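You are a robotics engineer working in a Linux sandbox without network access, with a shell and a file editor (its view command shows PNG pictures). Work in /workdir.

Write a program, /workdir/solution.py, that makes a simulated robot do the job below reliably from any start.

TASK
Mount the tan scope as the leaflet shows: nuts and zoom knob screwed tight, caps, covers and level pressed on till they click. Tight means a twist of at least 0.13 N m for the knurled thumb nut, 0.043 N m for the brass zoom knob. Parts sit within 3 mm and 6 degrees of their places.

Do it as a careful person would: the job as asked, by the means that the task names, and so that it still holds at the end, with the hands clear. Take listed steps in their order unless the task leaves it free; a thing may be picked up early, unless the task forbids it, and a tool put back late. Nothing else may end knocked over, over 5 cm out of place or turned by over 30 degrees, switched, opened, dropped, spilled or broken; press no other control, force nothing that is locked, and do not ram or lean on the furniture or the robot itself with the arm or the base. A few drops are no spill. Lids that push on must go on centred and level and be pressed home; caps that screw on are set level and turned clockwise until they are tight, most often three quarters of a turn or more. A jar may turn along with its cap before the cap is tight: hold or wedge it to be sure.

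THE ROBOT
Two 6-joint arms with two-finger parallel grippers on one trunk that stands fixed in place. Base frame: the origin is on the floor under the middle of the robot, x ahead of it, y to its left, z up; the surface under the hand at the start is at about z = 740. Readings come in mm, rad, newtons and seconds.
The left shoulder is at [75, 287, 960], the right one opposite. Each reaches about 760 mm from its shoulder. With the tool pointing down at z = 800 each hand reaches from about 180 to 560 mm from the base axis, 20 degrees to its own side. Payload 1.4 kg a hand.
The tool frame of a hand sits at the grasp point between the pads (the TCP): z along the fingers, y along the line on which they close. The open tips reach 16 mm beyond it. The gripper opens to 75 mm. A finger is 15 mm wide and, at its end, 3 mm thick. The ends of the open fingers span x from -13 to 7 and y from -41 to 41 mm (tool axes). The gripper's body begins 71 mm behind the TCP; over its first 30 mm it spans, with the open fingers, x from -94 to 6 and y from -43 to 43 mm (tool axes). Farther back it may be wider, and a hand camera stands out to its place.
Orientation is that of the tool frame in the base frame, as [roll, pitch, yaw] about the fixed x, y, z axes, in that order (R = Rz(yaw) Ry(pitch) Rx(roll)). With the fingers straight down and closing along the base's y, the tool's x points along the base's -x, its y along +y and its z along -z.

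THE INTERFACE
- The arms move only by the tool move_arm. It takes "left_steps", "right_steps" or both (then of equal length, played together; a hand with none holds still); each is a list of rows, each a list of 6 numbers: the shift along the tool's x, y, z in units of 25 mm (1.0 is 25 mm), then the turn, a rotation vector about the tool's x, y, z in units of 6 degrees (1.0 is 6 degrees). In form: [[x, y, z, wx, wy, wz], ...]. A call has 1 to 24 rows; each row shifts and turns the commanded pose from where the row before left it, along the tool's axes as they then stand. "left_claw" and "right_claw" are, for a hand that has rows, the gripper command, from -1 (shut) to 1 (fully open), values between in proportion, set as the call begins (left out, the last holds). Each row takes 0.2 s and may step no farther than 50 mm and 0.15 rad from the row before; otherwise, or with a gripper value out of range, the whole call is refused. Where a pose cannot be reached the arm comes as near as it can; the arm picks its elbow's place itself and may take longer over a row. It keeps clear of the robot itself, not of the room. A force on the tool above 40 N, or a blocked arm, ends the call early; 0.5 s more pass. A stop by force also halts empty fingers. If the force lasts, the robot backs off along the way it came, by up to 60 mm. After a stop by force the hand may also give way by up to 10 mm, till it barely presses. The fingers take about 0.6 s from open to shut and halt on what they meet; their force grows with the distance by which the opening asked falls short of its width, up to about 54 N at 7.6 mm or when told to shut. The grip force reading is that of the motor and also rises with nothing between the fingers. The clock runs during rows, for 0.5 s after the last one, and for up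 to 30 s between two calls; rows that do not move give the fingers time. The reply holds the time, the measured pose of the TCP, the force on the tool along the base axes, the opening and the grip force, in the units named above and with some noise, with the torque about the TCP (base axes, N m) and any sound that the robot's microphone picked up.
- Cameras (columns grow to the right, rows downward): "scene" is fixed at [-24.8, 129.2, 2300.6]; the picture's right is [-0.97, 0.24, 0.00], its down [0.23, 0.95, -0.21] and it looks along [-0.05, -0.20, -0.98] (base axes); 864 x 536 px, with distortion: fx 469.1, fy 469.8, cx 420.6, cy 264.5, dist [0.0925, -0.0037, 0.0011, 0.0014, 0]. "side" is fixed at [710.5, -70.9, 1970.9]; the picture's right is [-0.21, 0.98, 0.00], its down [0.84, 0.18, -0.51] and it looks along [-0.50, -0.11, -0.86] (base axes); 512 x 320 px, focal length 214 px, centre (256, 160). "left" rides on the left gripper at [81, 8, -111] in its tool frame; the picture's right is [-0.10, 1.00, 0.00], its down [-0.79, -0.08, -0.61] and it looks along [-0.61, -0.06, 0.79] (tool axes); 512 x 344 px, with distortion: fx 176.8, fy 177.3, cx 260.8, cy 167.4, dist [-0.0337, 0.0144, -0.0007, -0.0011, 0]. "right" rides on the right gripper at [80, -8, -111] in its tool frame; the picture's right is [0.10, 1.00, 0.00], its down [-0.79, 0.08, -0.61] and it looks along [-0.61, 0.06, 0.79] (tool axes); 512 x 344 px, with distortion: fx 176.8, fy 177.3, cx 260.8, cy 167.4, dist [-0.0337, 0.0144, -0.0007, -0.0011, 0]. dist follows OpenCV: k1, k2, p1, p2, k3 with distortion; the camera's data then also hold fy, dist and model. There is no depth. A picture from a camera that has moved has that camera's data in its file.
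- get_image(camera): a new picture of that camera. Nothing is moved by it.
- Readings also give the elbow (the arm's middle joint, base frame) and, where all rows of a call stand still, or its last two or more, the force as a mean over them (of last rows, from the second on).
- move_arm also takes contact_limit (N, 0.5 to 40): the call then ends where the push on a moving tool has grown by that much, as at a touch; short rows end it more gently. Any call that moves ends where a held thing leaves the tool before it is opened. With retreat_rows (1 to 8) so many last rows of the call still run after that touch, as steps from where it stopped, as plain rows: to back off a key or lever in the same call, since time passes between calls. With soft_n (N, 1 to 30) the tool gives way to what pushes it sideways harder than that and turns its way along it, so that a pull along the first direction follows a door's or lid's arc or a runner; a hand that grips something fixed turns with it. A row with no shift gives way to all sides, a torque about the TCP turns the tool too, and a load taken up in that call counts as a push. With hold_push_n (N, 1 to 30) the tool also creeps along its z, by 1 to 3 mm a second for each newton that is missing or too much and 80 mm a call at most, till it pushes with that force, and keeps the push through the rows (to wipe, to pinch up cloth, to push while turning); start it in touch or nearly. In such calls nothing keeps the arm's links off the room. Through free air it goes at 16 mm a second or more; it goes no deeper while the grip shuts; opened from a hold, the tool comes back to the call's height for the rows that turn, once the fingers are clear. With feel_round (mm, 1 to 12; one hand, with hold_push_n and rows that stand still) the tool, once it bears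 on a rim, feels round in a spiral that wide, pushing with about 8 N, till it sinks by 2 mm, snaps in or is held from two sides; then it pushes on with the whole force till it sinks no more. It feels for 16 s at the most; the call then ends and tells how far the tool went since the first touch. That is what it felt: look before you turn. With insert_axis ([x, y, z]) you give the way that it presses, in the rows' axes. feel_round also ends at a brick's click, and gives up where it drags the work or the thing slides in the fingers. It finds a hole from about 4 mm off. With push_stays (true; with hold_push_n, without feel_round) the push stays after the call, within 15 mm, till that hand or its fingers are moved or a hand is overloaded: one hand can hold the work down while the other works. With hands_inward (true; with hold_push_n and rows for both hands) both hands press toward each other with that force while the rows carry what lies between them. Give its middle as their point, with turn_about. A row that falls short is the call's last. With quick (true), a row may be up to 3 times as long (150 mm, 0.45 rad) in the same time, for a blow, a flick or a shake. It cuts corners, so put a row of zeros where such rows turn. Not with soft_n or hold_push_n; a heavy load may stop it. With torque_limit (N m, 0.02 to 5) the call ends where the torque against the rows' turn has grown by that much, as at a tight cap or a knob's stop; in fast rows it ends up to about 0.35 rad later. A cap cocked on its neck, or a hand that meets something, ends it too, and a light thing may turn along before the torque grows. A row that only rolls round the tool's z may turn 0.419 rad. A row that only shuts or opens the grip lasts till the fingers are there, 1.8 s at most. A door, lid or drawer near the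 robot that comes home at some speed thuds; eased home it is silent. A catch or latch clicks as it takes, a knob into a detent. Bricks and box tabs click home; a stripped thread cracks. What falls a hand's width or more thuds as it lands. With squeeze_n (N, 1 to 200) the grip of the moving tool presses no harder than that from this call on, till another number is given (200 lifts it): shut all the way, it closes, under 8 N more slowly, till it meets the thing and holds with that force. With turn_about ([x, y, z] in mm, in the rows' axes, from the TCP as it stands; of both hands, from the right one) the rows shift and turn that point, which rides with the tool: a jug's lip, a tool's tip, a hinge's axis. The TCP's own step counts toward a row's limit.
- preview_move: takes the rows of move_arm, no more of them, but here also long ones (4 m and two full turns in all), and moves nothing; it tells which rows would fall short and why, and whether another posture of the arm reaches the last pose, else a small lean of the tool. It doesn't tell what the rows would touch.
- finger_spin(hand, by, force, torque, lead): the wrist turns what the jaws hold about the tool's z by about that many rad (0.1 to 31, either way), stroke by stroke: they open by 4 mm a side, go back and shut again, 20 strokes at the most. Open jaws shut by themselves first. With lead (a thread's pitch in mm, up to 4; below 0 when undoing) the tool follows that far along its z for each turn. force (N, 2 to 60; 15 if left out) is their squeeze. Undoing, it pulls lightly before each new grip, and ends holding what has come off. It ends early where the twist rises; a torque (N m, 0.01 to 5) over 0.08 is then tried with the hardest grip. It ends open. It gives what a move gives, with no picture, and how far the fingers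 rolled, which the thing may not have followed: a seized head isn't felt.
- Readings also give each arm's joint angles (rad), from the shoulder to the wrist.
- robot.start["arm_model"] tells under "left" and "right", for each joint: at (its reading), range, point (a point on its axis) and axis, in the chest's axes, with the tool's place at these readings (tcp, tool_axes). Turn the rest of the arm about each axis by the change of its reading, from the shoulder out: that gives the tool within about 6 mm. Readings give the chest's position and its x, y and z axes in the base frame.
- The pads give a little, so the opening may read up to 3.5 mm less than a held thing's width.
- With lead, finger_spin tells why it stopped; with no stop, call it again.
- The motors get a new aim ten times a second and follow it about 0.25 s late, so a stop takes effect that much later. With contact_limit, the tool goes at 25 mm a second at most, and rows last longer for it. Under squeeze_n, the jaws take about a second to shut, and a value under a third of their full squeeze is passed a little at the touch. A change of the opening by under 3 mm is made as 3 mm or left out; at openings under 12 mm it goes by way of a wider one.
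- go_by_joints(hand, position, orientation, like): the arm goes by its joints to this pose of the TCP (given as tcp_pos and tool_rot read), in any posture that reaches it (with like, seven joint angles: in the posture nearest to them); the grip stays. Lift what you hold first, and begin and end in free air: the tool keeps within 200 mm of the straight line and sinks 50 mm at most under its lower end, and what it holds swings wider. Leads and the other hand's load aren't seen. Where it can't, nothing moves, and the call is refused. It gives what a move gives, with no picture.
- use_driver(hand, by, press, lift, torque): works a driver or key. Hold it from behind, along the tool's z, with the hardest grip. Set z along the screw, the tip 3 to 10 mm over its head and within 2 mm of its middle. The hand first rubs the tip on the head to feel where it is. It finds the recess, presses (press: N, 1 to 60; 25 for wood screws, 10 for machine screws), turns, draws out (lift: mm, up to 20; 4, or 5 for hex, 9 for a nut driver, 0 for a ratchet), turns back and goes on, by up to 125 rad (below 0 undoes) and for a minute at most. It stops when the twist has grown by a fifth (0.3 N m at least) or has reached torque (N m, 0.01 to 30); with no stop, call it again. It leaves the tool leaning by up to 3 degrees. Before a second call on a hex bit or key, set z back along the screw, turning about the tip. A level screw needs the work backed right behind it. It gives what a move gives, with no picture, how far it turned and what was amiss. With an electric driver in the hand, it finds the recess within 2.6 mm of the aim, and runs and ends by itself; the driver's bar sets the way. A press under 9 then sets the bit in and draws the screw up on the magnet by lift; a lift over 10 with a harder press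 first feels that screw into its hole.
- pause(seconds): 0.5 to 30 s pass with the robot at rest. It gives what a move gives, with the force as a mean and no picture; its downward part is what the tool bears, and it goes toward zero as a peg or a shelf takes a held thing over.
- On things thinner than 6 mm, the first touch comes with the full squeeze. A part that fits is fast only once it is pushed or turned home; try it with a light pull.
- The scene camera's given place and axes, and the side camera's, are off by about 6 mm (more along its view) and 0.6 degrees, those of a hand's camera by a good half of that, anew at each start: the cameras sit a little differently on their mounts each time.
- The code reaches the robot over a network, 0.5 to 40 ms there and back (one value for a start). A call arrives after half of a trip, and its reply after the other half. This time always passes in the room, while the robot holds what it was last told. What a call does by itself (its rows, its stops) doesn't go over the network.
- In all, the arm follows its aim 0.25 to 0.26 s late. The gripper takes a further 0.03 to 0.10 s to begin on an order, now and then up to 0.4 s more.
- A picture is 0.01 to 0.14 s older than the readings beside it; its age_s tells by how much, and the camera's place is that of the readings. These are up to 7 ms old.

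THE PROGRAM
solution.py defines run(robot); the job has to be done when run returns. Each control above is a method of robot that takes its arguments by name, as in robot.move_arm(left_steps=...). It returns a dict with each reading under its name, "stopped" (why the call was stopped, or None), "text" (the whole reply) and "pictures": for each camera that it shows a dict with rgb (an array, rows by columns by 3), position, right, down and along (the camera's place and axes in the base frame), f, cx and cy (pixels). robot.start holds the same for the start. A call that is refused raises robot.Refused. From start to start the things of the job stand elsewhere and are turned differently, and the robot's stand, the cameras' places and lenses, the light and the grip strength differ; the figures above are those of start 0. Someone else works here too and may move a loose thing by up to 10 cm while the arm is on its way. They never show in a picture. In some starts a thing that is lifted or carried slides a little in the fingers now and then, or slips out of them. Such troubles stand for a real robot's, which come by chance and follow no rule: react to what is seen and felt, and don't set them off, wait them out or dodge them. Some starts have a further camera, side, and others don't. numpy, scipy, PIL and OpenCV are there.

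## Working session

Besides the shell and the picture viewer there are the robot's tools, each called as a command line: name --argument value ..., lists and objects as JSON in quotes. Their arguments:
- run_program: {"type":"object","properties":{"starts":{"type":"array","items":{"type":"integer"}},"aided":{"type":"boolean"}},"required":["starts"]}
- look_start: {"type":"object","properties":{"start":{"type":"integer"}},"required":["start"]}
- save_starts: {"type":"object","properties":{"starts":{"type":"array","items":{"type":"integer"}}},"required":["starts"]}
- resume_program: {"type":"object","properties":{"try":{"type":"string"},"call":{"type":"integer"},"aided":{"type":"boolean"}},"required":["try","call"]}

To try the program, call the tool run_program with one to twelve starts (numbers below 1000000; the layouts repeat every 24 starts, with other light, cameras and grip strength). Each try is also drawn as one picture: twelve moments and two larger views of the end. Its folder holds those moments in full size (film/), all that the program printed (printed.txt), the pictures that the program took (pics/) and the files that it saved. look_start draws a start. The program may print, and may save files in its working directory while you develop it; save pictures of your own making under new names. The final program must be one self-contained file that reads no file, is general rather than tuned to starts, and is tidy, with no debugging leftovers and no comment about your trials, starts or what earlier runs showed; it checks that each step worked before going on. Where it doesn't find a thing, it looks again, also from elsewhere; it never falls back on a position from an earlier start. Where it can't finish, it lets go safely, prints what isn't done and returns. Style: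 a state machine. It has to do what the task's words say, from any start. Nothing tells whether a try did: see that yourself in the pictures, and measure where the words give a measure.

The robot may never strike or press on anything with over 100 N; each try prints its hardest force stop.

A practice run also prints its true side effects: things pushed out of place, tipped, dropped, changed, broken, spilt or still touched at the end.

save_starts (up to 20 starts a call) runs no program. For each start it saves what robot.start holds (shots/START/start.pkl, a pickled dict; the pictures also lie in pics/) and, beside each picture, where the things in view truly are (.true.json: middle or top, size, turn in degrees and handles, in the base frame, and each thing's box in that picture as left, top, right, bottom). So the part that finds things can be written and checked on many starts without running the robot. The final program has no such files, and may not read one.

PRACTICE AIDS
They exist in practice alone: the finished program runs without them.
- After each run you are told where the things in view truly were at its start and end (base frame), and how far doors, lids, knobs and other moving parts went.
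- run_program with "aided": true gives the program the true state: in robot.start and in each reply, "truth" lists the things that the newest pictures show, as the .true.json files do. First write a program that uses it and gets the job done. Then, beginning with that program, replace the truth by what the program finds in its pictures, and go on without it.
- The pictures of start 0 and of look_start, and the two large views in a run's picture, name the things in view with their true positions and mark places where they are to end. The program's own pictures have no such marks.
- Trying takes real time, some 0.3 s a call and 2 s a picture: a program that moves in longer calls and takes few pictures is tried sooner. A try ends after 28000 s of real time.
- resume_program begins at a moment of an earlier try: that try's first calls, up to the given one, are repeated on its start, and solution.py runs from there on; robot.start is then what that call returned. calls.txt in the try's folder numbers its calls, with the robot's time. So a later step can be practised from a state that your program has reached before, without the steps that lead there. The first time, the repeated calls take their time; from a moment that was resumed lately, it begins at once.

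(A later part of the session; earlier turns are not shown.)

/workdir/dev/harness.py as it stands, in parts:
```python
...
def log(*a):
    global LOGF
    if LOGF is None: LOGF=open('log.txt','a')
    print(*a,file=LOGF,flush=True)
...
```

```bash
cd /workdir; cat > dev/lg.sh <<'EOF'
#!/bin/bash
# lg.sh RUN from-call to-call [width] : log between two calls, fits shortened
awk -v a=$2 -v b=$3 '/^STATE/{for(i=1;i<=NF;i++) if($i=="call") c=$(i+1)} c>=a && c<=b' /workdir/runs/$1*/log.txt | sed -E 's/ (stands|small cover|big cover|small cap|large cap|level|knob|board):[0-9.]+\/[0-9]+//g; s/^ +/ /' | cut -c1-${4:-200}
EOF
chmod +x dev/lg.sh; dev/lg.sh 023_start1 9 175
```

```text
STATE choose scope call 9 t 12 cpu 16
 plan scope [110. 216.  35.] left Seat cost 1.8 (0.6 0.7 0.5) w 48.4 take z,x [ 0.   -0.5  -0.86] [ 0.03  0.86 -0.5 ] leave [-0.01 -0.5  -0.87] [ 0.02  0.87 -0.5 ] 1.6s
STATE approach scope call 9 t 12 cpu 18
 look 12 left [0.2 0.2 -0.2|0.2 0.1 -0.2] jig:0.56/62 scope:0.54/281 red strap:0.78/21 nut:0.60/8 nut:0.54/14 hand:0.83/74 jig [-0.3 0.4 0.1|-0.1 -0.1 -0.1] 0.3s
 judge scope [109. 218.  39.] tilt 0 a11875 q0.63 s0.54 m7857*
 judge scope [111. 326.  21.] tilt 129 a9600 q0.35 s0.19 m1829
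 judge scope [111. 324.  19.] tilt 127 a10094 q0.27 s0.13 m1391
 judge scope [112. 324.  32.] tilt 174 a11392 q0.15 s0.14 m847
 judge scope [198. 307.  15.] tilt 174 a24192 q-0.37 s0.01 m-3593
 judge scope [140. 312.  13.] tilt 128 a13377 q-0.18 s0.03 m-1018
 judge scope [195. 305.  12.] tilt 112 a16956 q-0.32 s0.01 m-2197
 judge scope [108. 289.  29.] tilt 173 a10927 q0.01 s0.11 m45
 judge scope [109. 287.  24.] tilt 83 a11319 q0.06 s0.12 m328
 judge scope [112. 289.  27.] tilt 169 a11368 q0.06 s0.12 m312
 confirm scope True True bel [108.5 217.6  38.8] true [110 215  37] y-90 t0 8.6s
STATE grasp scope call 12 t 36 cpu 27
 settle 2.8 in 1 trim [0.3 1.2 -1.3|0.1 0.3 0.2]
 look 14 left [0.1 0.9 0.3|0.1 0.1 0.2] jig:0.56/43 scope:0.48/303 red strap:0.73/13 nut:0.45/9 nut:0.60/10 hand:0.83/77 jig [-0.3 0.4 0.1|-0.1 -0.1 -0.1] 0.2s
 settle 0.9 in 4 trim [0.4 0.2 0.6|-0.2 -0.3 0.4]
 fingers 20 0 -> 49.9 58.0
 look 22 left [0.3 0.5 0.4|-0.1 0.0 0.1] jig:0.62/38 red strap:0.65/7 nut:0.67/16 scope:0.43/325 jig [-0.3 0.4 0.1|-0.1 -0.1 -0.1] 0.2s
 held [-0.3 0.0 -0.8|-0.4 -0.2 0.1] bel [104.5 221.7  62.7] true [105 219  62] y-90 t1
STATE carry scope call 22 t 53 cpu 27
 look 24 left [-4.5 -1.4 1.1|0.1 -0.2 -0.2] jig:0.81/96 red strap:0.77/19 plain strap:0.72/115 nut:0.64/24 nut:0.44/11 nut:0.62/28 nut:0.72/28 scope:0.42/302 jig [-0.3 0.3 0.1|-0.1 -0.1 -0.1] 0.3s
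 held [-0.2 0.0 -0.8|-0.4 -0.1 0.1] bel [-11.8   4.7  97. ] true [-9  4 95] y-90 t2
STATE insert scope call 24 t 56 cpu 28
 settle 0.9 in 2 trim [4.5 -5.7 5.4|-1.5 -0.5 -0.3]
 look 27 left [0.9 1.4 0.1|-0.0 0.1 0.2] jig:0.75/106 red strap:0.71/8 plain strap:0.72/118 nut:0.70/26 nut:0.62/8 nut:0.50/47 nut:0.71/26 scope:0.37/297 jig [-0.3 0.3 0.1|-0.1 -0.1 -0.1] 0.2s
 held [-0.2 -0.0 -0.8|-0.5 -0.1 0.2] bel [-2.   2.  87.8] true [ 0  2 86] y-90 t0
 settle 0.9 in 4 trim [3.6 -5.5 5.1|-1.6 -0.7 -0.3]
 look 32 left [0.4 0.5 -0.6|0.0 0.1 0.2] jig:0.74/106 red strap:0.67/11 plain strap:0.72/120 nut:0.67/26 nut:0.61/8 nut:0.45/45 nut:0.72/28 scope:0.37/295 jig [-0.3 0.3 0.2|-0.1 -0.1 -0.1] 0.2s
 held [-0.2 -0.0 -0.8|-0.5 -0.1 0.2] bel [-1.7  1.  88.6] true [ 1  1 87] y-90 t1
 settle 0.9 in 5 trim [3.4 -5.1 3.7|-1.5 -0.7 -0.2]
 cmd 38 h 23.4 f 0 off [-1.5  1.4 20.9] rot [0.2 0.2 0. ] F [ 3. -3. -5.] bel [-4.2  2.  84.5] true [-3  1 83] y-90 t0
 cmd 39 h 21.0 f 0 off [-1.6  0.8 19. ] rot [-0.1  0.1  0. ] F [ 2. -2. -5.] bel [-4.3  1.4 82.6] true [-2  1 82] y-90 t0
 cmd 40 h 18.6 f 0 off [-0.9  1.1 18.5] rot [-0.1  0.   0.1] F [-2.  1. -6.] bel [-3.6  1.7 82.2] true [-2  1 81] y-90 t0
 cmd 41 h 16.2 f 0 off [-1.6 -0.  16.6] rot [-0.2 -0.   0.1] F [-2.  1. -5.] bel [-4.3  0.6 80.2] true [-2  1 79] y-90 t1
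 cmd 42 h 13.7 f 0 off [-0.9  0.6 13.7] rot [-0.1  0.   0.1] F [-3.  3. -6.] bel [-3.6  1.2 77.3] true [-2  1 77] y-90 t1
 cmd 43 h 11.3 f 0 off [-0.8  0.7 11.2] rot [-0.1  0.   0.1] F [ 1.  1. -6.] bel [-3.5  1.3 74.8] true [-2  1 74] y-90 t1
 cmd 44 h 8.9 f 0 off [0.1 0.8 9. ] rot [-0.1  0.   0.2] F [-0.  0. -5.] bel [-2.5  1.4 72.7] true [-2  0 72] y-90 t1
 cmd 45 h 6.5 f 0 off [-0.7 -0.3  6. ] rot [-0.2  0.1  0.2] F [ 1. -0. -5.] bel [-3.4  0.3 69.6] true [-2  0 69] y-90 t1
 cmd 46 h 4.1 f 0 off [ 0.  -0.6  3.8] rot [-0.5 -0.2  0. ] F [ 2. -1. -4.] bel [-2.6  0.  67.4] true [-1  0 67] y-90 t1
 cmd 47 h 1.7 f 0 off [ 0.3 -1.   1.3] rot [-0.3 -0.1 -0. ] F [-2.  2. -5.] bel [-2.3 -0.3 64.9] true [-1  0 65] y-90 t1
 cmd 48 h -0.8 f 0 off [ 1.  -0.7  0.9] rot [-0.5 -0.5  0.1] F [ 6. -5. -1.] bel [-1.7 -0.1 64.5] true [ 0 -1 64] y-90 t1
 cmd 49 h -3.2 f 0 off [ 0.9 -0.9 -0.2] rot [-0.5 -0.4  0.1] F [ 3. -3. -1.] bel [-1.8 -0.3 63.4] true [ 0 -1 63] y-90 t1
 cmd 50 h -5.6 f 0 off [ 1.  -0.7 -1.1] rot [-0.5 -0.3  0.1] F [-3.  2.  1.] bel [-1.7 -0.1 62.5] true [ 0 -1 63] y-90 t1
 cmd 51 h -8.0 f 0 off [ 0.7 -1.2 -1.7] rot [-0.5 -0.3  0.1] F [-1.  2.  5.] bel [-1.9 -0.6 61.9] true [ 0 -1 63] y-90 t0
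 cmd 52 h -2.7 f 0 off [ 0.6 -1.6 -0.5] rot [-0.5 -0.3  0.1] F [-4.  3. -4.] bel [-2.1 -0.9 63.1] true [ 0 -1 63] y-90 t0
 ENTER scope True aim [0. 0.] h -0.5
STATE release scope call 52 t 77 cpu 28
 fingers 53 61.4 -> 61.8 0.1
 look 55 left [-1.3 -0.0 -0.3|-0.0 0.1 0.0] jig:0.75/190 scope:0.54/285 red strap:0.54/14 plain strap:0.75/113 nut:0.64/24 nut:0.61/9 nut:0.51/45 nut:0.72/25 hand:0.76/75 jig [-0.3 0.2 0.2|-0.1 -0.1 -
 is_at scope True [ 0.3 -0.5  1. ] 0.3
 released scope bel [-2.3 -0.  64.7] true [ 0 -1 63] y-90 t0
STATE choose red strap call 55 t 79 cpu 28
 plan red strap [  61. -176.    0.] right Seat cost 1.9 (1.0 0.5 0.4) w 21.6 take z,x [-0.   -0.01 -1.  ] [-1.   -0.04  0.  ] leave [-0. -0. -1.] [-0.02 -1.    0.  ] 0.2s
STATE approach red strap call 55 t 79 cpu 29
 look 58 right [0.7 0.4 0.5|-0.4 -0.1 0.1] jig:0.86/262 scope:0.79/237 red strap:0.75/139 plain strap:0.78/76 nut:0.01/15 hand:0.96/78 jig [-0.3 0.3 0.2|-0.1 -0.1 -0.0] 0.2s
 judge red strap [  61. -174.   15.] tilt 1 a1500 q0.67 s0.76 m1265*
 judge red strap [  61. -174.   14.] tilt 1 a1484 q0.67 s0.77 m1273*
 confirm red strap True True bel [  61.3 -174.5   14.2] true [  61 -174   13] y4 t0 0.3s
STATE grasp red strap call 58 t 87 cpu 29
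 settle 0.5 in 1 trim [0.8 0.5 -0.2|0.2 0.2 0.1]
 look 60 right [0.0 -0.6 0.2|-0.1 0.0 -0.0] jig:0.83/237 scope:0.75/233 red strap:0.75/147 plain strap:0.80/82 nut:0.06/12 hand:0.94/75 jig [-0.2 0.5 0.2|-0.0 -0.1 0.0] 0.2s
 settle 0.6 in 3 trim [0.5 0.3 1.3|0.5 -0.0 0.1]
 fingers 65 0 -> 21.5 57.9
 look 67 right [0.0 -0.0 -0.9|-0.1 -0.0 -0.0] jig:0.84/278 scope:0.79/243 plain strap:0.77/75 nut:0.01/8 red strap:0.75/155 jig [-0.2 0.6 0.2|-0.0 -0.0 0.1] 0.2s
 held [0.6 -0.0 0.4|0.1 -0.2 -0.1] bel [  60.9 -174.2   42.6] true [  61 -174   41] y4 t0
STATE carry red strap call 67 t 95 cpu 30
 look 69 right [-0.2 -2.0 -0.2|-0.6 -0.1 0.1] jig:0.72/101 scope:0.88/118 plain strap:0.87/72 nut:0.44/62 nut:0.57/29 nut:0.30/58 red strap:0.69/147 jig [-0.1 0.4 0.2|-0.0 -0.0 0.0] 0.1s
 held [0.7 -0.0 0.3|0.2 0.0 -0.1] bel [  0.3 -53.8 102.8] true [  0 -53 101] y90 t2
STATE insert red strap call 69 t 100 cpu 30
 settle 0.7 in 2 trim [-0.5 0.1 0.5|0.1 -0.1 -0.0]
 look 72 right [0.9 -0.4 0.6|-0.1 0.0 -0.1] jig:0.70/103 scope:0.88/112 plain strap:0.88/76 nut:0.39/64 nut:0.47/30 nut:0.48/60 red strap:0.68/145 jig [-0.1 0.3 0.2|-0.0 -0.0 0.0] 0.1s
 held [0.8 -0.1 0.2|0.2 0.1 -0.1] bel [  0.1 -52.   94.1] true [  0 -52  93] y90 t1
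 settle 0.5 in 0 trim [-1.0 -0.7 0.1|0.0 -0.2 -0.0]
 cmd 73 h 18.6 f 0 off [-0.6 -0.8 20. ] rot [-0.3  0.1  0.2] F [-0. -1. -0.] bel [ -0.7 -52.4  93.1] true [  0 -51  92] y90 t1
 cmd 74 h 16.2 f 0 off [-0.8 -0.7 15.9] rot [ 0.   0.1 -0.1] F [-5. -2. -1.] bel [ -0.9 -52.4  88.9] true [ -1 -51  88] y90 t0
 cmd 75 h 13.8 f 0 off [-0.7 -0.7 13.1] rot [ 0.1 -0.  -0.1] F [ 0. -0.  1.] bel [ -0.8 -52.4  86.2] true [  0 -51  85] y90 t0
 cmd 76 h 11.3 f 0 off [-0.8 -0.2 11.6] rot [ 0.1 -0.1 -0.1] F [ 1. -0.  1.] bel [ -1.  -51.9  84.7] true [  0 -51  83] y90 t0
 cmd 77 h 8.9 f 0 off [-0.3 -0.6  9.9] rot [ 0.1 -0.1 -0.1] F [-1. -1. -1.] bel [ -0.5 -52.3  83. ] true [  0 -51  81] y90 t0
 cmd 78 h 6.4 f 0 off [-0.5 -0.1  7. ] rot [ 0.1 -0.1 -0. ] F [-0. -1.  0.] bel [ -0.6 -51.7  80. ] true [  0 -51  79] y90 t0
 cmd 79 h 4.0 f 0 off [-0.7 -0.   4.7] rot [ 0.1 -0.1 -0.1] F [ 0.  0. -0.] bel [ -0.8 -51.7  77.7] true [  0 -51  76] y90 t0
 cmd 80 h 3.7 f 0 off [-1.2 -0.5  3.6] rot [ 0.2 -0.1 -0.1] F [1. 1. 1.] bel [ -1.3 -52.2  76.6] true [ -1 -52  75] y90 t0
 ENTER red strap True aim [0. 0.] h 3.6
STATE release red strap call 80 t 108 cpu 30
 fingers 81 34.6 -> 34.5 0.0
 look 83 right [0.7 0.6 -0.4|-0.1 0.0 -0.1] jig:0.72/129 scope:0.84/149 red strap:0.76/117 plain strap:0.85/75 nut:0.40/62 nut:0.45/22 nut:0.52/57 hand:0.86/68 jig [0.0 0.2 0.2|-0.0 -0.0 0.0] 0.2s
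 is_at red strap True [-0.2  0.4  1.1] 0.7
 released red strap bel [  0.  -51.7  73.1] true [  0 -52  73] y90 t0
STATE choose plain strap call 83 t 110 cpu 30
 plan plain strap [124.  -4.   1.] right Seat cost 5.4 (0.2 2.0 3.1) w 19.6 take z,x [ 0.12  0.18 -0.98] [ 0.03 -0.98 -0.17] leave [ 0.17 -0.   -0.99] [-0.98  0.02 -0.17] 0.2s
STATE approach plain strap call 83 t 110 cpu 30
 look 85 right [1.1 -0.5 0.1|-0.1 -0.0 0.1] jig:0.41/217 scope:0.43/128 red strap:0.60/176 plain strap:0.87/89 hand:0.95/81 jig [0.1 0.3 0.3|-0.0 -0.0 0.0] 0.2s
 judge plain strap [124.  -4.  11.] tilt 0 a1348 q0.91 s0.86 m1662*
 judge plain strap [124.  -3.  10.] tilt 0 a1348 q0.91 s0.86 m1666*
 judge plain strap [124. -12.  10.] tilt 173 a1408 q0.81 s0.61 m1012*
 confirm plain strap True True bel [123.9  -3.6  10.6] true [123  -4  10] y-178 t0 0.2s
STATE grasp plain strap call 85 t 113 cpu 31
 settle 0.6 in 1 trim [-0.1 -0.6 -0.3|0.0 -0.1 -0.2]
 look 87 right [1.2 -0.7 0.4|-0.1 -0.1 -0.0] jig:0.37/225 scope:0.33/106 red strap:0.60/104 plain strap:0.81/92 hand:0.92/81 jig [0.2 0.2 0.3|-0.0 -0.0 -0.0] 0.2s
 settle 0.6 in 3 trim [-0.6 0.7 0.1|0.0 -0.0 0.1]
 fingers 92 0 -> 19.4 58.1
 look 94 right [0.7 0.3 -0.6|0.1 0.0 -0.3] jig:0.45/293 scope:0.39/133 red strap:0.67/106 plain strap:0.80/103 jig [0.3 0.2 0.3|-0.0 0.0 -0.0] 0.2s
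 held [0.5 0.4 -1.8|-0.2 0.3 1.1] bel [124.8  -2.7  39.3] true [123  -4  38] y-179 t1
STATE carry plain strap call 94 t 120 cpu 31
 look 96 right [-0.1 -1.2 -1.4|-0.6 -0.1 -0.0] jig:0.57/337 scope:0.75/373 red strap:0.66/143 nut:0.36/47 nut:0.55/29 plain strap:0.66/84 jig [0.2 0.2 0.3|-0.0 0.0 -0.1] 0.2s
 held [0.5 0.6 -2.2|-0.5 0.3 1.4] bel [ 1.4 51.7 99.1] true [ 1 52 98] y90 t5
STATE insert plain strap call 96 t 124 cpu 32
 settle 0.4 in 3 trim [-0.5 0.5 -0.4|0.1 0.2 -0.1]
 look 100 right [-0.1 0.2 -0.1|0.0 -0.0 -0.1] jig:0.59/340 scope:0.75/369 red strap:0.65/145 nut:0.31/53 nut:0.60/28 plain strap:0.66/82 jig [0.2 0.1 0.3|-0.0 0.0 -0.1] 0.2s
 held [0.7 0.7 -2.4|-0.7 0.3 1.4] bel [ 0.1 52.2 90.7] true [-1 52 90] y90 t6
 settle 0.5 in 0 trim [-0.5 0.5 -0.4|0.1 0.2 -0.1]
 cmd 101 h 18.9 f 0 off [ 0.6  0.8 18.5] rot [-0.   0.2 -0.1] F [-2. -2. -1.] bel [ 0.9 53.  88.1] true [ 0 53 87] y90 t5
 cmd 102 h 16.7 f 0 off [-0.5 -0.3 16.4] rot [-0.1  0.3 -0. ] F [1. 0. 0.] bel [-0.1 51.9 86. ] true [-1 52 85] y90 t5
 cmd 103 h 14.5 f 0 off [-0.8 -0.2 14.4] rot [-0.   0.3 -0. ] F [0. 1. 1.] bel [-0.4 51.9 84. ] true [-1 52 83] y90 t5
 cmd 104 h 12.2 f 0 off [-0.4 -0.3 12. ] rot [-0.   0.3 -0.1] F [2. 2. 0.] bel [ 0.  51.8 81.5] true [-1 52 80] y90 t5
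 cmd 105 h 10.0 f 0 off [-0.4 -0.3 10.4] rot [-0.   0.3 -0.1] F [-1. -1.  0.] bel [ 0.  51.8 79.9] true [ 0 52 79] y90 t5
 cmd 106 h 9.4 f 0 off [-0.5 -0.2  9.6] rot [-0.   0.2 -0.1] F [2. 1. 2.] bel [-0.2 51.9 79.1] true [-1 52 78] y90 t5
 ENTER plain strap True aim [0. 0.] h 9.6
STATE release plain strap call 106 t 132 cpu 32
 fingers 107 32.6 -> 32.2 0.1
 look 109 right [0.0 -0.4 -0.6|-0.2 -0.0 -0.1] jig:0.58/315 scope:0.76/382 red strap:0.67/126 plain strap:0.79/88 nut:0.36/55 nut:0.65/26 hand:0.89/82 jig [0.1 0.3 0.3|-0.1 0.0 -0.1] 0.2s
 is_at plain strap True [ 0.2 -0.1  0. ] 0.6
 released plain strap bel [ 0.2 52.3 69.6] true [ 0 52 69] y90 t0
STATE choose far right nut call 109 t 135 cpu 32
 plan nut [-143. -145.   11.] right Seat cost 5.3 (0.0 4.2 1.2) w 20.4 take z,x [-0.09 -0.3  -0.95] [-0.55 -0.78  0.3 ] leave [ 0.92 -0.19 -0.35] [-0.34  0.07 -0.94] 0.4s
STATE approach far right nut call 109 t 135 cpu 32
 look 111 right [-1.0 -1.8 0.6|-0.2 -0.1 -0.1] scope:0.75/80 nut:0.27/50 nut:0.47/31 hand:0.83/82 jig [0.0 0.2 0.3|-0.1 -0.0 -0.1] 0.1s
 judge nut [-144. -145.   11.] tilt 88 a505 q0.75 s0.27 m291*
 judge nut [-144. -145.   11.] tilt 86 a493 q0.77 s0.28 m296*
 confirm nut True True bel [-143.5 -145.1   11.1] true [-143 -145   10] y-31 t90 0.1s
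STATE grasp far right nut call 111 t 139 cpu 33
 settle 1.6 in 1 trim [0.8 -1.9 -0.4|-0.1 0.1 0.1]
 look 113 right [0.1 -0.3 0.2|0.0 -0.1 0.0] scope:0.72/176 nut:0.28/67 nut:0.00/10 hand:0.67/80 jig [0.0 0.2 0.3|-0.0 -0.0 -0.1] 0.1s
 settle 1.3 in 4 trim [3.1 -0.5 -3.2|0.2 -0.7 0.3]
 fingers 119 0 -> 19.4 58.2
 look 121 right [0.3 1.0 -0.1|0.1 -0.0 0.1] scope:0.79/82 nut:0.31/25 nut:0.61/58 jig [0.1 0.2 0.3|-0.0 -0.0 -0.2] 0.1s
 held [-0.8 -0.0 0.8|-0.0 -2.7 0.0] bel [-140.9 -143.9   35.6] true [-140 -143   35] y-34 t89
STATE carry far right nut call 121 t 147 cpu 33
 look 123 right [-0.8 -0.1 -1.4|-0.6 0.3 -0.0] jig:0.57/97 scope:0.48/325 red strap:0.69/106 plain strap:0.69/62 nut:0.67/26 jig [0.1 0.1 0.3|-0.0 -0.0 -0.2] 0.2s
 held [-0.8 -0.0 1.0|-0.0 -2.8 0.0] bel [ 27.  -52.9 103.8] true [ 26 -53 103] y-159 t5
STATE insert far right nut call 123 t 152 cpu 33
 settle 0.7 in 1 trim [0.9 0.7 2.0|0.6 -0.4 -0.0]
 look 125 right [-0.3 1.1 -0.3|-0.0 0.1 0.1] jig:0.49/130 scope:0.45/377 red strap:0.67/98 plain strap:0.66/63 nut:0.43/14 jig [0.2 0.1 0.3|-0.0 -0.0 -0.2] 0.2s
 held [-0.8 -0.0 1.2|-0.0 -2.7 0.0] bel [ 28.7 -51.5  94.3] true [ 27 -52  93] y-159 t5
 settle 0.5 in 5 trim [-0.2 -0.4 2.2|-0.0 -0.4 -0.2]
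 cmd 131 h 11.5 f 0 off [-0.4  0.  11.7] rot [0.1 0.1 0.1] F [-1. -1.  1.] bel [ 28.7 -51.9  92.5] true [ 27 -53  91] y-159 t5
 cmd 132 h 9.0 f 0 off [ 0.6 -0.1 10. ] rot [ 0.1 -0.4 -0.3] F [-0. -1.  2.] bel [ 29.6 -51.9  90.8] true [ 28 -53  90] y-159 t4
 cmd 133 h 6.6 f 0 off [ 1.6 -0.5  9.4] rot [ 0.2 -0.8 -0.4] F [-0. -0.  2.] bel [ 30.6 -52.3  90.2] true [ 29 -52  89] y-160 t4
 cmd 134 h 4.1 f 0 off [1.1 0.  5.4] rot [ 0.1 -0.7 -0.4] F [-3. -2.  2.] bel [ 30.1 -51.8  86.2] true [ 29 -52  85] y-161 t0
 cmd 135 h 1.6 f 0 off [ 1.8 -1.1  5. ] rot [-0.  -1.  -0.8] F [-7. -2.  8.] bel [ 30.9 -52.9  85.8] true [ 29 -52  85] y-161 t0
 cmd 136 h -0.8 f 0 off [ 2.3 -1.1  4.7] rot [ 0.1 -1.4 -0.9] F [-13.  -2.   9.] bel [ 31.4 -52.9  85.5] true [ 29 -52  85] y-162 t0
 cmd 137 h 3.7 f 0 off [ 2.3 -1.1  5.8] rot [-0.  -0.7 -0.4] F [-10.  -1.   2.] bel [ 31.4 -52.9  86.6] true [ 29 -52  85] y-162 t0
 ENTER far right nut True aim [0. 0.] h 5.8
STATE release far right nut call 137 t 162 cpu 34
 fingers 138 33.4 -> 33.3 0.1
 look 140 right [-0.1 -0.5 -0.6|0.1 -0.3 0.0] jig:0.43/190 scope:0.45/342 red strap:0.58/77 plain strap:0.67/58 nut:0.74/9 hand:0.92/33 jig [0.4 0.5 0.3|-0.0 -0.0 -0.1] 0.3s
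 is_at nut True [0. 0. 0.] 0.0
 released nut bel [ 29.3 -51.5  85.5] true [ 29 -52  85] y-162 t0
STATE tighten far right nut call 140 t 165 cpu 34
 turning right 400.0 320.0 lean 0 0.0s
 look 142 right [0.2 1.4 0.0|-0.1 -0.1 -0.1] jig:0.73/337 scope:0.73/361 red strap:0.78/102 plain strap:0.79/86 nut:0.80/34 nut:0.46/38 nut:0.60/27 hand:0.91/81 jig [0.3 0.2 0.3|-0.0 -0.0 0.0] 0.2s
 settle 1.2 in 1 trim [0.2 0.4 0.7|0.2 -0.1 0.5]
 look 144 right [-0.2 -0.2 -0.3|0.0 -0.0 -0.1] jig:0.73/332 scope:0.72/393 red strap:0.77/112 plain strap:0.82/92 nut:0.75/37 nut:0.47/43 nut:0.50/18 hand:0.96/78 jig [0.3 0.2 0.3|-0.0 0.0 0.0] 0.2s
 settle 0.5 in 3 trim [0.6 -0.1 0.2|-0.1 -0.2 0.0]
 settle 1.4 in 0 trim [-0.5 -0.1 0.6|-0.1 -0.3 0.3]
 fingers 149 0 -> 19.7 14.8
 fingers 151 28.4 -> 28.7 0.1
 stroke 151   79 sum 0.22 off [0.7 -1.7 -0.6|-0.3 -0.2 -0.1] bel [ 29.3 -51.7  85.3] true [ 29 -52  85] y120 t0
 settle 0.7 in 0 trim [-0.5 0.5 0.3|-0.1 -0.1 0.6]
 fingers 153 0 -> 19.7 15.5
 fingers 155 28.4 -> 28.7 0.0
 stroke 155   79 sum 0.44 off [0.2 0.2 -0.4|-0.1 -0.1 -0.2] bel [ 29.3 -51.7  85.1] true [ 29 -52  85] y40 t0
 settle 0.9 in 0 trim [-1.1 -0.1 -0.1|-0.1 -0.1 0.3]
 fingers 157 0 -> 20.0 14.2
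 fingers 159 28.4 -> 27.8 0.0
 stroke 159   80 sum 0.66 off [-0.1 -0.6 -0.8|-0.1 -0.3 0.1] bel [ 29.3 -51.7  84.9] true [ 29 -52  85] y-40 t0
 look 161 right [-0.3 0.2 0.0|-0.1 -0.1 0.0] jig:0.74/192 scope:0.71/270 red strap:0.75/134 plain strap:0.82/64 nut:0.69/39 nut:0.54/55 nut:0.59/41 hand:0.96/74 jig [-0.1 -0.2 0.4|-0.0 0.0 0.1] 0.2s
 settle 0.6 in 0 trim [-1.0 -0.2 0.3|-0.1 -0.1 0.4]
 fingers 162 0 -> 20.0 10.6
 fingers 164 28.4 -> 29.0 0.1
 stroke 164   79 sum 0.88 off [-0.7 -0.3 -2.4|-0.1 -0.2 0.1] bel [ 29.  -52.1  84.8] true [ 29 -52  85] y-118 t0
 settle 1.3 in 1 trim [0.3 1.1 1.5|-0.1 -0.2 0.1]
 fingers 167 0 -> 19.7 13.1
 fingers 169 28.4 -> 28.7 0.0
 stroke 169   80 sum 1.10 off [0.3 -1.0 0.6|-0.3 0.1 -0.1] bel [ 29.  -52.1  84.6] true [ 29 -52  84] y162 t0
 settle 1.1 in 0 trim [-0.6 0.3 1.6|0.0 -0.2 0.3]
 fingers 171 0 -> 20.0 8.1
 fingers 173 28.4 -> 28.1 0.1
 stroke 173   79 sum 1.32 off [0.6 -0.2 -0.5|-0.4 -0.4 0.1] bel [ 29.  -52.1  84.4] true [ 29 -52  84] y83 t0
 settle 1.3 in 0 trim [-1.3 -0.2 0.6|-0.0 -0.1 0.1]
 fingers 175 0 -> 19.4 14.6
 fingers 177 28.4 -> 28.4 0.1
 stroke 177   80 sum 1.55 off [0.5 -1.0 0.1|-0.0 -0.3 0.1] bel [ 29.  -52.1  84.3] true [ 29 -52  84] y4 t0
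 look 179 right [-0.5 -0.5 -0.4|-0.1 0.1 0.0] jig:0.75/178 scope:0.72/267 red strap:0.72/132 plain strap:0.80/65 nut:0.71/41 nut:0.54/56 nut:0.60/41 hand:0.94/76 jig [-0.2 -0.4 0.4|-0.0 0.0 0.1] 0.2s
 settle 0.9 in 2 trim [-1.3 0.4 1.1|-0.0 0.1 0.2]
 fingers 182 0 -> 19.7 14.4
 fingers 184 28.4 -> 28.7 0.1
 stroke 184   80 sum 1.77 off [0.5 -0.7 0.7|-0.2 0.0 0.1] bel [ 28.9 -52.3  84.1] true [ 29 -52  84] y-76 t0
 settle 0.6 in 0 trim [-1.6 0.6 1.5|-0.0 -0.2 0.4]
 fingers 186 0 -> 20.0 14.5
 fingers 188 28.4 -> 29.0 0.0
 stroke 188   79 sum 1.99 off [0.1 -0.1 0.8|-0.1 -0.2 -0.2] bel [ 28.9 -52.3  83.9] true [ 29 -52  84] y-156 t0
 settle 0.5 in 0 trim [-1.3 0.7 1.1|-0.2 -0.2 0.1]
 fingers 190 0 -> 19.7 9.7
 fingers 192 28.4 -> 28.7 0.1
 stroke 192   80 sum 2.21 off [0.2 -0.5 1.2|-0.4 -0.4 0.1] bel [ 28.9 -52.3  83.8] true [ 29 -52  83] y125 t0
 settle 0.3 in 0 trim [-1.2 0.5 1.1|0.0 -0.3 0.5]
 fingers 194 0 -> 20.0 7.9
 fingers 196 28.4 -> 28.1 0.1
 stroke 196   79 sum 2.43 off [-0.6 -0.9 -0.8|-0.1 0.0 0.1] bel [ 28.9 -52.3  83.6] true [ 29 -52  83] y46 t0
 look 198 right [0.1 -0.2 0.3|-0.1 -0.0 -0.1] jig:0.75/185 scope:0.72/275 red strap:0.74/134 plain strap:0.80/63 nut:0.68/41 nut:0.53/55 nut:0.56/44 hand:0.96/75 jig [-0.2 -0.3 0.4|-0.0 0.0 0.1] 0.2s
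 settle 0.8 in 0 trim [-1.5 0.2 2.1|-0.1 -0.2 0.2]
 fingers 199 0 -> 19.7 15.1
 fingers 201 28.4 -> 28.7 0.1
 stroke 201   80 sum 2.65 off [-0.3 -0.4 -0.0|-0.2 -0.2 -0.0] bel [ 28.8 -52.2  83.4] true [ 29 -52  83] y-33 t0
 settle 1.1 in 1 trim [-0.6 0.9 0.4|-0.0 -0.4 0.3]
 fingers 204 0 -> 19.7 13.8
 fingers 206 28.4 -> 28.7 0.0
 stroke 206   79 sum 2.87 off [-0.7 0.3 -0.4|-0.2 -0.3 0.0] bel [ 28.8 -52.2  83.2] true [ 29 -52  83] y-113 t0
 settle 1.5 in 0 trim [-1.8 0.3 0.9|-0.0 -0.2 0.2]
 fingers 208 0 -> 20.0 8.7
 fingers 210 28.4 -> 28.1 0.0
 stroke 210   80 sum 3.09 off [0.5 -1.2 -0.0|-0.3 -0.3 -0.2] bel [ 28.8 -52.2  83.1] true [ 29 -52  83] y168 t0
 settle 0.5 in 0 trim [-1.9 0.7 0.8|-0.1 -0.3 0.4]
 fingers 212 0 -> 20.0 10.4
 fingers 214 28.4 -> 29.0 0.1
 stroke 214   79 sum 3.31 off [-0.7 0.4 -0.4|-0.3 -0.4 -0.2] bel [ 28.8 -52.2  82.9] true [ 29 -52  83] y89 t0
 look 216 right [-0.1 -0.2 0.1|-0.1 -0.1 -0.1] jig:0.73/185 scope:0.72/272 red strap:0.73/131 plain strap:0.82/69 nut:0.69/41 nut:0.55/54 nut:0.58/43 hand:0.96/77 jig [-0.4 -0.4 0.5|-0.0 0.0 0.1] 0.2s
 settle 1.3 in 0 trim [-1.6 0.7 1.9|0.0 -0.4 0.4]
 fingers 217 0 -> 19.7 13.9
 fingers 219 28.4 -> 28.7 0.0
 stroke 219   79 sum 3.53 off [-0.3 -0.1 0.3|0.0 -0.2 -0.1] bel [ 28.7 -52.4  82.7] true [ 29 -52  82] y10 t0
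 settle 1.2 in 0 trim [-1.0 0.3 1.0|-0.1 -0.4 0.3]
 fingers 221 0 -> 20.0 14.2
 fingers 223 28.4 -> 27.8 0.1
 stroke 223   80 sum 3.75 off [-0.1 -0.1 1.4|0.0 -0.6 0.0] bel [ 28.7 -52.4  82.6] true [ 29 -52  82] y-70 t0
 settle 0.6 in 1 trim [-1.9 0.5 0.9|0.1 -0.2 0.4]
 fingers 226 0 -> 19.7 14.9
 fingers 228 28.4 -> 28.7 0.1
 stroke 228   79 sum 3.97 off [0.2 -1.0 0.4|-0.1 -0.3 -0.2] bel [ 28.7 -52.4  82.4] true [ 29 -52  82] y-149 t0
 settle 0.8 in 0 trim [-2.1 0.8 0.2|-0.1 -0.3 0.5]
 fingers 230 0 -> 19.7 10.9
 fingers 232 28.4 -> 28.7 0.1
 stroke 232   79 sum 4.19 off [-0.2 -1.0 -0.2|-0.1 -0.3 -0.2] bel [ 28.7 -52.4  82.2] true [ 29 -52  82] y131 t0
 look 234 right [-0.3 -0.5 -0.4|-0.1 -0.0 0.1] jig:0.76/186 scope:0.71/268 red strap:0.73/136 plain strap:0.79/63 nut:0.70/41 nut:0.55/56 nut:0.57/43 hand:0.95/78 jig [-0.3 -0.4 0.5|-0.0 0.0 0.1] 0.2s
 settle 1.3 in 1 trim [-2.8 0.2 -0.1|-0.0 0.0 0.2]
 fingers 236 0 -> 20.0 14.3
 fingers 238 28.4 -> 27.8 0.1
 stroke 238   79 sum 4.41 off [0.3 -1.2 -0.3|-0.1 -0.3 0.1] bel [ 28.7 -52.4  82.1] true [ 29 -52  82] y52 t0
 settle 1.2 in 1 trim [-2.2 1.3 1.5|0.0 -0.3 0.1]
 fingers 241 0 -> 19.7 15.3
 fingers 243 28.4 -> 28.4 0.1
 stroke 243   80 sum 4.63 off [-0.8 -0.7 0.4|-0.3 -0.3 -0.1] bel [ 28.7 -52.4  81.9] true [ 29 -52  82] y-27 t0
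 settle 1.1 in 0 trim [-2.3 1.3 0.4|0.0 -0.1 0.5]
 fingers 245 0 -> 19.7 14.7
 fingers 247 28.4 -> 28.7 0.2
 stroke 247   79 sum 4.85 off [-0.3 1.0 -0.2|0.0 -0.1 -0.4] bel [ 28.7 -52.4  81.7] true [ 29 -52  81] y-106 t0
 settle 0.9 in 0 trim [-2.2 0.4 0.4|0.1 -0.1 0.5]
 fingers 249 0 -> 20.0 13.7
 fingers 251 28.4 -> 29.0 0.0
 stroke 251   79 sum 5.07 off [0.6 -2.0 -0.1|-0.1 -0.3 -0.1] bel [ 28.7 -52.4  81.5] true [ 29 -52  81] y174 t0
 look 253 right [-0.2 0.5 0.4|0.0 0.0 0.1] jig:0.76/202 scope:0.71/272 red strap:0.71/142 plain strap:0.82/66 nut:0.69/40 nut:0.55/56 nut:0.53/44 hand:0.96/75 jig [-0.3 -0.6 0.5|-0.0 0.0 0.1] 0.2s
 settle 0.7 in 2 trim [-2.0 -0.2 0.5|-0.1 0.1 0.0]
 fingers 256 0 -> 19.4 14.3
 fingers 258 28.4 -> 28.4 0.0
 stroke 258   80 sum 5.30 off [0.2 -0.1 0.7|0.0 0.0 0.1] bel [ 28.8 -52.6  81.4] true [ 29 -52  81] y95 t0
 settle 1.0 in 0 trim [-1.6 0.3 1.3|0.2 -0.0 0.2]
 fingers 260 0 -> 19.7 14.3
 fingers 262 28.4 -> 28.7 0.2
 stroke 262   79 sum 5.52 off [0.4 -1.3 0.4|-0.1 -0.1 -0.3] bel [ 28.8 -52.6  81.2] true [ 29 -52  81] y15 t0
 settle 1.1 in 1 trim [-2.7 0.4 -0.3|-0.1 -0.2 0.3]
 fingers 265 0 -> 20.0 14.2
 fingers 267 28.4 -> 28.7 0.0
 stroke 267   79 sum 5.74 off [0.3 -0.5 0.8|-0.4 -0.5 -0.1] bel [ 28.8 -52.6  81. ] true [ 29 -52  81] y-63 t0
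 settle 1.0 in 0 trim [-3.1 -0.2 0.4|0.0 -0.1 0.5]
 fingers 269 0 -> 19.4 14.0
 fingers 271 28.4 -> 28.4 0.1
 stroke 271   79 sum 5.96 off [-0.5 -0.0 -0.5|-0.1 -0.2 -0.5] bel [ 28.8 -52.6  80.9] true [ 29 -52  80] y-143 t0
 look 273 right [-0.1 -0.2 -0.5|0.0 0.0 -0.1] jig:0.74/180 scope:0.72/267 red strap:0.72/137 plain strap:0.81/64 nut:0.64/40 nut:0.54/56 nut:0.52/44 hand:0.95/79 jig [-0.5 -0.6 0.5|-0.0 0.0 0.1] 0.2s
 settle 1.0 in 0 trim [-3.3 0.0 0.4|0.1 -0.0 0.3]
 fingers 274 0 -> 20.0 15.0
 ! 275 right stopped in row 4 (right hand): the torque grew by the amount asked; the commanded pose is now the measured one []
 fingers 276 28.4 -> 27.8 0.0
 stroke 276  stop 30 sum 6.04 off [-0.6 -0.4 0.5|-0.1 -0.0 0.0] bel [ 28.6 -52.6  80.9] true [ 29 -52  80] y-172 t0
 look 278 right [0.1 0.2 0.0|-0.1 -0.2 0.1] jig:0.72/266 scope:0.75/367 red strap:0.72/122 plain strap:0.82/85 nut:0.73/39 nut:0.53/55 nut:0.60/36 hand:0.96/83 jig [-0.5 -0.6 0.5|-0.0 0.0 0.0] 0.2s
 settle 0.9 in 2 trim [-1.2 0.9 -1.5|-0.1 0.2 -1.0]
 fingers 281 0 -> 19.1 58.0
 ! 282 right stopped in row 10 (right hand): the torque grew by the amount asked; the commanded pose is now the measured on []
 fingers 283 28.4 -> 29.0 0.0
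 stroke 283 firm stop 14 sum 6.08 off [0.8 -1.1 0.9|-0.1 -0.3 -0.2] bel [ 28.5 -52.6  80.9] true [ 29 -52  80] y173 t0
 settle 0.5 in 1 trim [-0.4 0.5 -0.7|0.1 -0.3 0.4]
 fingers 286 0 -> 19.4 57.8
 ! 287 right stopped in row 11 (right hand): the torque grew by the amount asked; the commanded pose is now the measured on []
 fingers 288 28.4 -> 29.0 0.1
 stroke 288 firm stop 15 sum 6.12 off [1.1 -0.3 -0.2|0.2 -0.5 -0.0] bel [ 28.5 -52.6  80.9] true [ 29 -52  80] y169 t0
 look 290 right [0.3 -0.6 0.1|-0.1 -0.2 -0.1] jig:0.72/290 scope:0.75/370 red strap:0.73/126 plain strap:0.81/89 nut:0.72/42 nut:0.50/57 nut:0.62/35 hand:0.97/82 jig [-0.5 -0.6 0.5|-0.0 0.0 -0.0] 0.2s
 settle 0.6 in 0 trim [0.1 -0.3 -0.8|-0.1 0.4 0.0]
 fingers 291 0 -> 19.4 57.4
 ! 292 right stopped in row 3 (right hand): the torque grew by the amount asked; the commanded pose is now the measured one []
 fingers 293 28.4 -> 28.4 0.0
 stroke 293 firm stop 0 sum 6.12 off [0.5 -1.6 -0.0|-0.3 0.2 0.0] bel [ 28.5 -52.6  80.9] true [ 29 -52  80] y169 t0
 look 295 right [-0.1 0.5 0.2|0.1 -0.0 0.0] jig:0.73/247 scope:0.76/365 red strap:0.75/128 plain strap:0.84/97 nut:0.73/41 nut:0.49/56 nut:0.59/35 hand:0.97/81 jig [-0.4 -0.8 0.5|-0.0 0.0 -0.0] 0.2s
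 settle 0.6 in 0 trim [-0.2 -0.1 -0.4|-0.2 -0.0 0.1]
 fingers 296 0 -> 19.4 58.1
 ! 297 right stopped in row 3 (right hand): the torque grew by the amount asked; the commanded pose is now the measured one []
 fingers 298 28.4 -> 28.4 0.1
 stroke 298 firm stop 1 sum 6.12 off [0.8 -1.2 -0.3|0.0 -0.1 -0.1] bel [ 28.7 -52.8  80.9] true [ 29 -52  80] y169 t0
 look 300 right [0.2 0.2 -0.5|-0.0 0.0 -0.1] jig:0.73/221 scope:0.74/330 red strap:0.75/119 plain strap:0.86/83 nut:0.83/32 nut:0.48/50 nut:0.60/32 hand:0.95/82 jig [-0.4 -0.8 0.6|-0.0 0.0 0.0] 0.2s
 tightened [ 0.  -0.1 -0.9] bel [ 28.7 -52.9  80.1] true [ 29 -52  80] y169 t0
```

```bash
cd /workdir && grep -E "plan|TROUBLE|ENTER|turning|tightened|confirm|discover" runs/023_start1/log.txt | sed -n '14,32p' | cut -c1-190; echo; echo ---- 2; dev/lg.sh 023_start2 100 165 150 | grep -v -E "^ (look|held)" | head -50
```

```text
  turning right 400.0 320.0 lean 0 0.0s
  tightened [ 0.  -0.1 -0.9] bel [ 28.7 -52.9  80.1] true [ 29 -52  80] y169 t0
  plan nut [ -96. -349.   10.] right Seat cost 4.4 (0.6 2.0 1.8) w 20.4 take z,x [-0.17 -0.08 -0.98] [-0.97 -0.15  0.18] leave [ 0.98 -0.03 -0.18] [-0.18  0.01 -0.98] 0.3s
  confirm nut True True bel [ -95.6 -348.9   10.4] true [ -95 -347   10] y100 t90 0.1s
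  ENTER far left nut True aim [0. 0.] h 7.1
  turning right 495.0 295.0 lean 10 0.0s
  tightened [-0.1  0.1 -0.2] bel [28.9 51.  80.8] true [29 52 80] y123 t0
  plan nut [-74.  19.  11.] left Site cost 6.4 (0.6 1.9 1.4) w 20.4 take z,x [ 0.18 -0.01 -0.98] [0.96 0.21 0.17] leave [ 0.12  0.13 -0.98] [0.46 0.87 0.17] 1.8s
  confirm nut True True bel [-73.8  19.   11.5] true [-73  20  10] y103 t90 0.2s
  confirm nut True True bel [ 14.1 300.4  10.5] true [ 13 300  10] y153 t90 0.1s
  plan nut [ 14. 300.  10.] left Seat cost 2.2 (0.6 1.2 0.4) w 20.4 take z,x [-0.05 -0.17 -0.98] [-0.51 -0.84  0.17] leave [ 0.96 -0.2  -0.18] [-0.18  0.04 -0.98] 0.2s
  confirm nut True True bel [ 13.6 300.3  10.3] true [ 13 300  10] y153 t90 0.1s
  ENTER near right nut True aim [0. 0.] h 5.3
  turning right 410.0 310.0 lean 0 0.0s
  tightened [ 0.  -0.1 -0.2] bel [-30.1 -52.5  80.9] true [-30 -52  80] y139 t0
  plan nut [ 145. -127.   11.] right Site cost 7.9 (2.0 2.1 0.7) w 29 take z,x [ 0.47  0.58 -0.67] [-0.44 -0.5  -0.75] leave [ 0.19 -0.1  -0.98] [ 0.86 -0.47  0.22] 0.7s
  confirm nut False False bel [ 144.7 -126.5   11.3] true [ 144 -126   10] y53 t90 0.3s
  discover 1 True [] 0.2s | ['bel [ 153.9 -126.7   -2.2] true [ 144 -126   10] y53 t90']
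TROUBLE choose no way to take the nut to its place

---- 2
STATE recover plain strap call 117 t 139 cpu 34
 cmd 118 h 10.2 f 0 off [ 7.9 -3.4 25. ] rot [ 1.5 -5.5 -2.4] F [ 3.  3. -2.] bel [ 7.3 43.4 94.6] true [ 9 37 95] y87 t5
STATE set_aside plain strap call 118 t 142 cpu 34
 settle 1.1 in 3 trim [-2.2 0.5 -1.1|-0.0 0.2 0.2]
 settle 0.9 in 1 trim [-1.2 0.1 -0.0|-0.2 0.1 0.2]
 settle 1.0 in 1 trim [-1.0 0.1 -0.1|0.1 0.2 0.1]
 settle 1.0 in 5 trim [-0.0 0.2 -0.6|0.1 0.0 0.1]
 cmd 135 h 8.4 f 0 off [ 0.2 -2.2  6.5] rot [-0.2  0.1  0.1] F [ 2.  6. -1.] bel [-104.8  177.8   16.6] true [-105  177   13] y-119 t1
 cmd 136 h 6.1 f 0 off [1.2 0.8 6.8] rot [ 0.2 -0.   0.1] F [ 3.  6. -0.] bel [-103.8  180.7   16.9] true [-104  180   14] y-119 t1
 cmd 137 h 3.7 f 0 off [ 0.3 -1.7  3. ] rot [-0.2  0.1  0.1] F [3. 6. 1.] bel [-104.6  178.3   13.1] true [-105  177   10] y-119 t1
 cmd 138 h 1.4 f 0 off [ 0.7 -0.8  2.1] rot [-0. -0. -0.] F [-2. -5.  0.] bel [-104.3  179.2   12.2] true [-104  178   10] y-119 t1
 cmd 139 h -1.0 f 0 off [ 0.1 -0.5  1.6] rot [-0.1 -0.  -0. ] F [1. 3. 5.] bel [-104.9  179.5   11.6] true [-104  178   10] y-120 t1
 cmd 140 h -3.3 f 0 off [ 0.4 -0.6  1.4] rot [-0.2 -0.2  0.1] F [3. 6. 7.] bel [-104.6  179.4   11.5] true [-104  178   10] y-120 t1
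 cmd 141 h -5.7 f 0 off [ 1.  -1.   0.8] rot [-0.2 -0.5  0. ] F [ 3.  5. 10.] bel [-104.1  179.    10.9] true [-104  178   10] y-120 t1
 cmd 142 h -0.2 f 0 off [ 1.4 -1.4  1.5] rot [-0.1 -0.5  0.1] F [-4. -7.  3.] bel [-103.7  178.6   11.5] true [-104  178   10] y-119 t1
 fingers 143 32.6 -> 32.2 0.1
 judge plain strap [-105.  179.   10.] tilt 0 a1488 q0.94 s0.76 m1761*
 judge plain strap [-105.  179.   10.] tilt 0 a1488 q0.94 s0.75 m1746*
 judge plain strap [-100.  177.   10.] tilt 172 a1608 q0.83 s0.54 m1115*
 confirm plain strap True True bel [-105.   179.4   10.2] true [-104  178   10] y-120 t0 0.2s
STATE choose plain strap call 145 t 167 cpu 35
 plan plain strap [-105.  179.    0.] left Seat cost 3.5 (0.2 0.2 3.0) w 19.6 take z,x [ 0.15 -0.09 -0.98] [-0.85  0.49 -0.17] leave [ 0.17 -0.01 -0.9
STATE approach plain strap call 145 t 167 cpu 35
 judge plain strap [-105.  179.   10.] tilt 0 a1264 q0.98 s0.73 m1532*
 judge plain strap [-105.  179.   10.] tilt 0 a1264 q0.98 s0.73 m1530*
 confirm plain strap True True bel [-105.1  179.2   10.2] true [-104  178   10] y-120 t0 0.2s
STATE grasp plain strap call 149 t 177 cpu 36
 settle 1.9 in 1 trim [-1.1 1.6 0.5|0.1 0.0 0.0]
 settle 0.8 in 2 trim [-2.7 1.0 0.2|0.1 0.2 -0.1]
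 fingers 155 0 -> 19.1 56.8
STATE carry plain strap call 157 t 184 cpu 36
STATE insert plain strap call 159 t 187 cpu 36
 settle 1.0 in 2 trim [-0.2 -0.6 0.8|-0.1 -0.0 -0.0]
 settle 0.6 in 1 trim [-0.9 -0.7 0.1|0.1 0.2 -0.1]
 settle 0.4 in 4 trim [-1.3 -0.2 -1.0|-0.1 -0.2 -0.3]
 cmd 169 h 18.5 f 0 off [-0.5  0.6 16.9] rot [-0.  -0.1  0. ] F [ 3. -2.  0.] bel [11.6 57.4 86.9] true [12 56 85] y-95 t1
 cmd 170 h 16.3 f 0 off [ 0.2  0.4 15.8] rot [-0.  -0.1  0.1] F [ 1. -1. -0.] bel [12.3 57.2 85.8] true [13 56 84] y-95 t1
 cmd 171 h 14.2 f 0 off [-0.2  0.3 13.4] rot [-0.1 -0.1  0. ] F [ 2. -2.  1.] bel [11.9 57.1 83.4] true [13 56 82] y-95 t1
 cmd 172 h 12.1 f 0 off [ 0.4 -0.1 12.3] rot [-0.2 -0.2  0. ] F [ 4. -2. -0.] bel [12.5 56.7 82.3] true [13 56 81] y-95 t1
 cmd 173 h 10.0 f 0 off [ 0.1  0.2 10.4] rot [-0.1 -0.1  0. ] F [ 0. -0.  1.] bel [12.2 57.  80.4] true [13 56 79] y-95 t1
 cmd 174 h 9.4 f 0 off [-0.1  0.4  9. ] rot [-0.2 -0.1  0. ] F [0. 0. 1.] bel [12.  57.2 79. ] true [13 56 78] y-95 t1
 ENTER plain strap True aim [0. 0.] h 9.0
```

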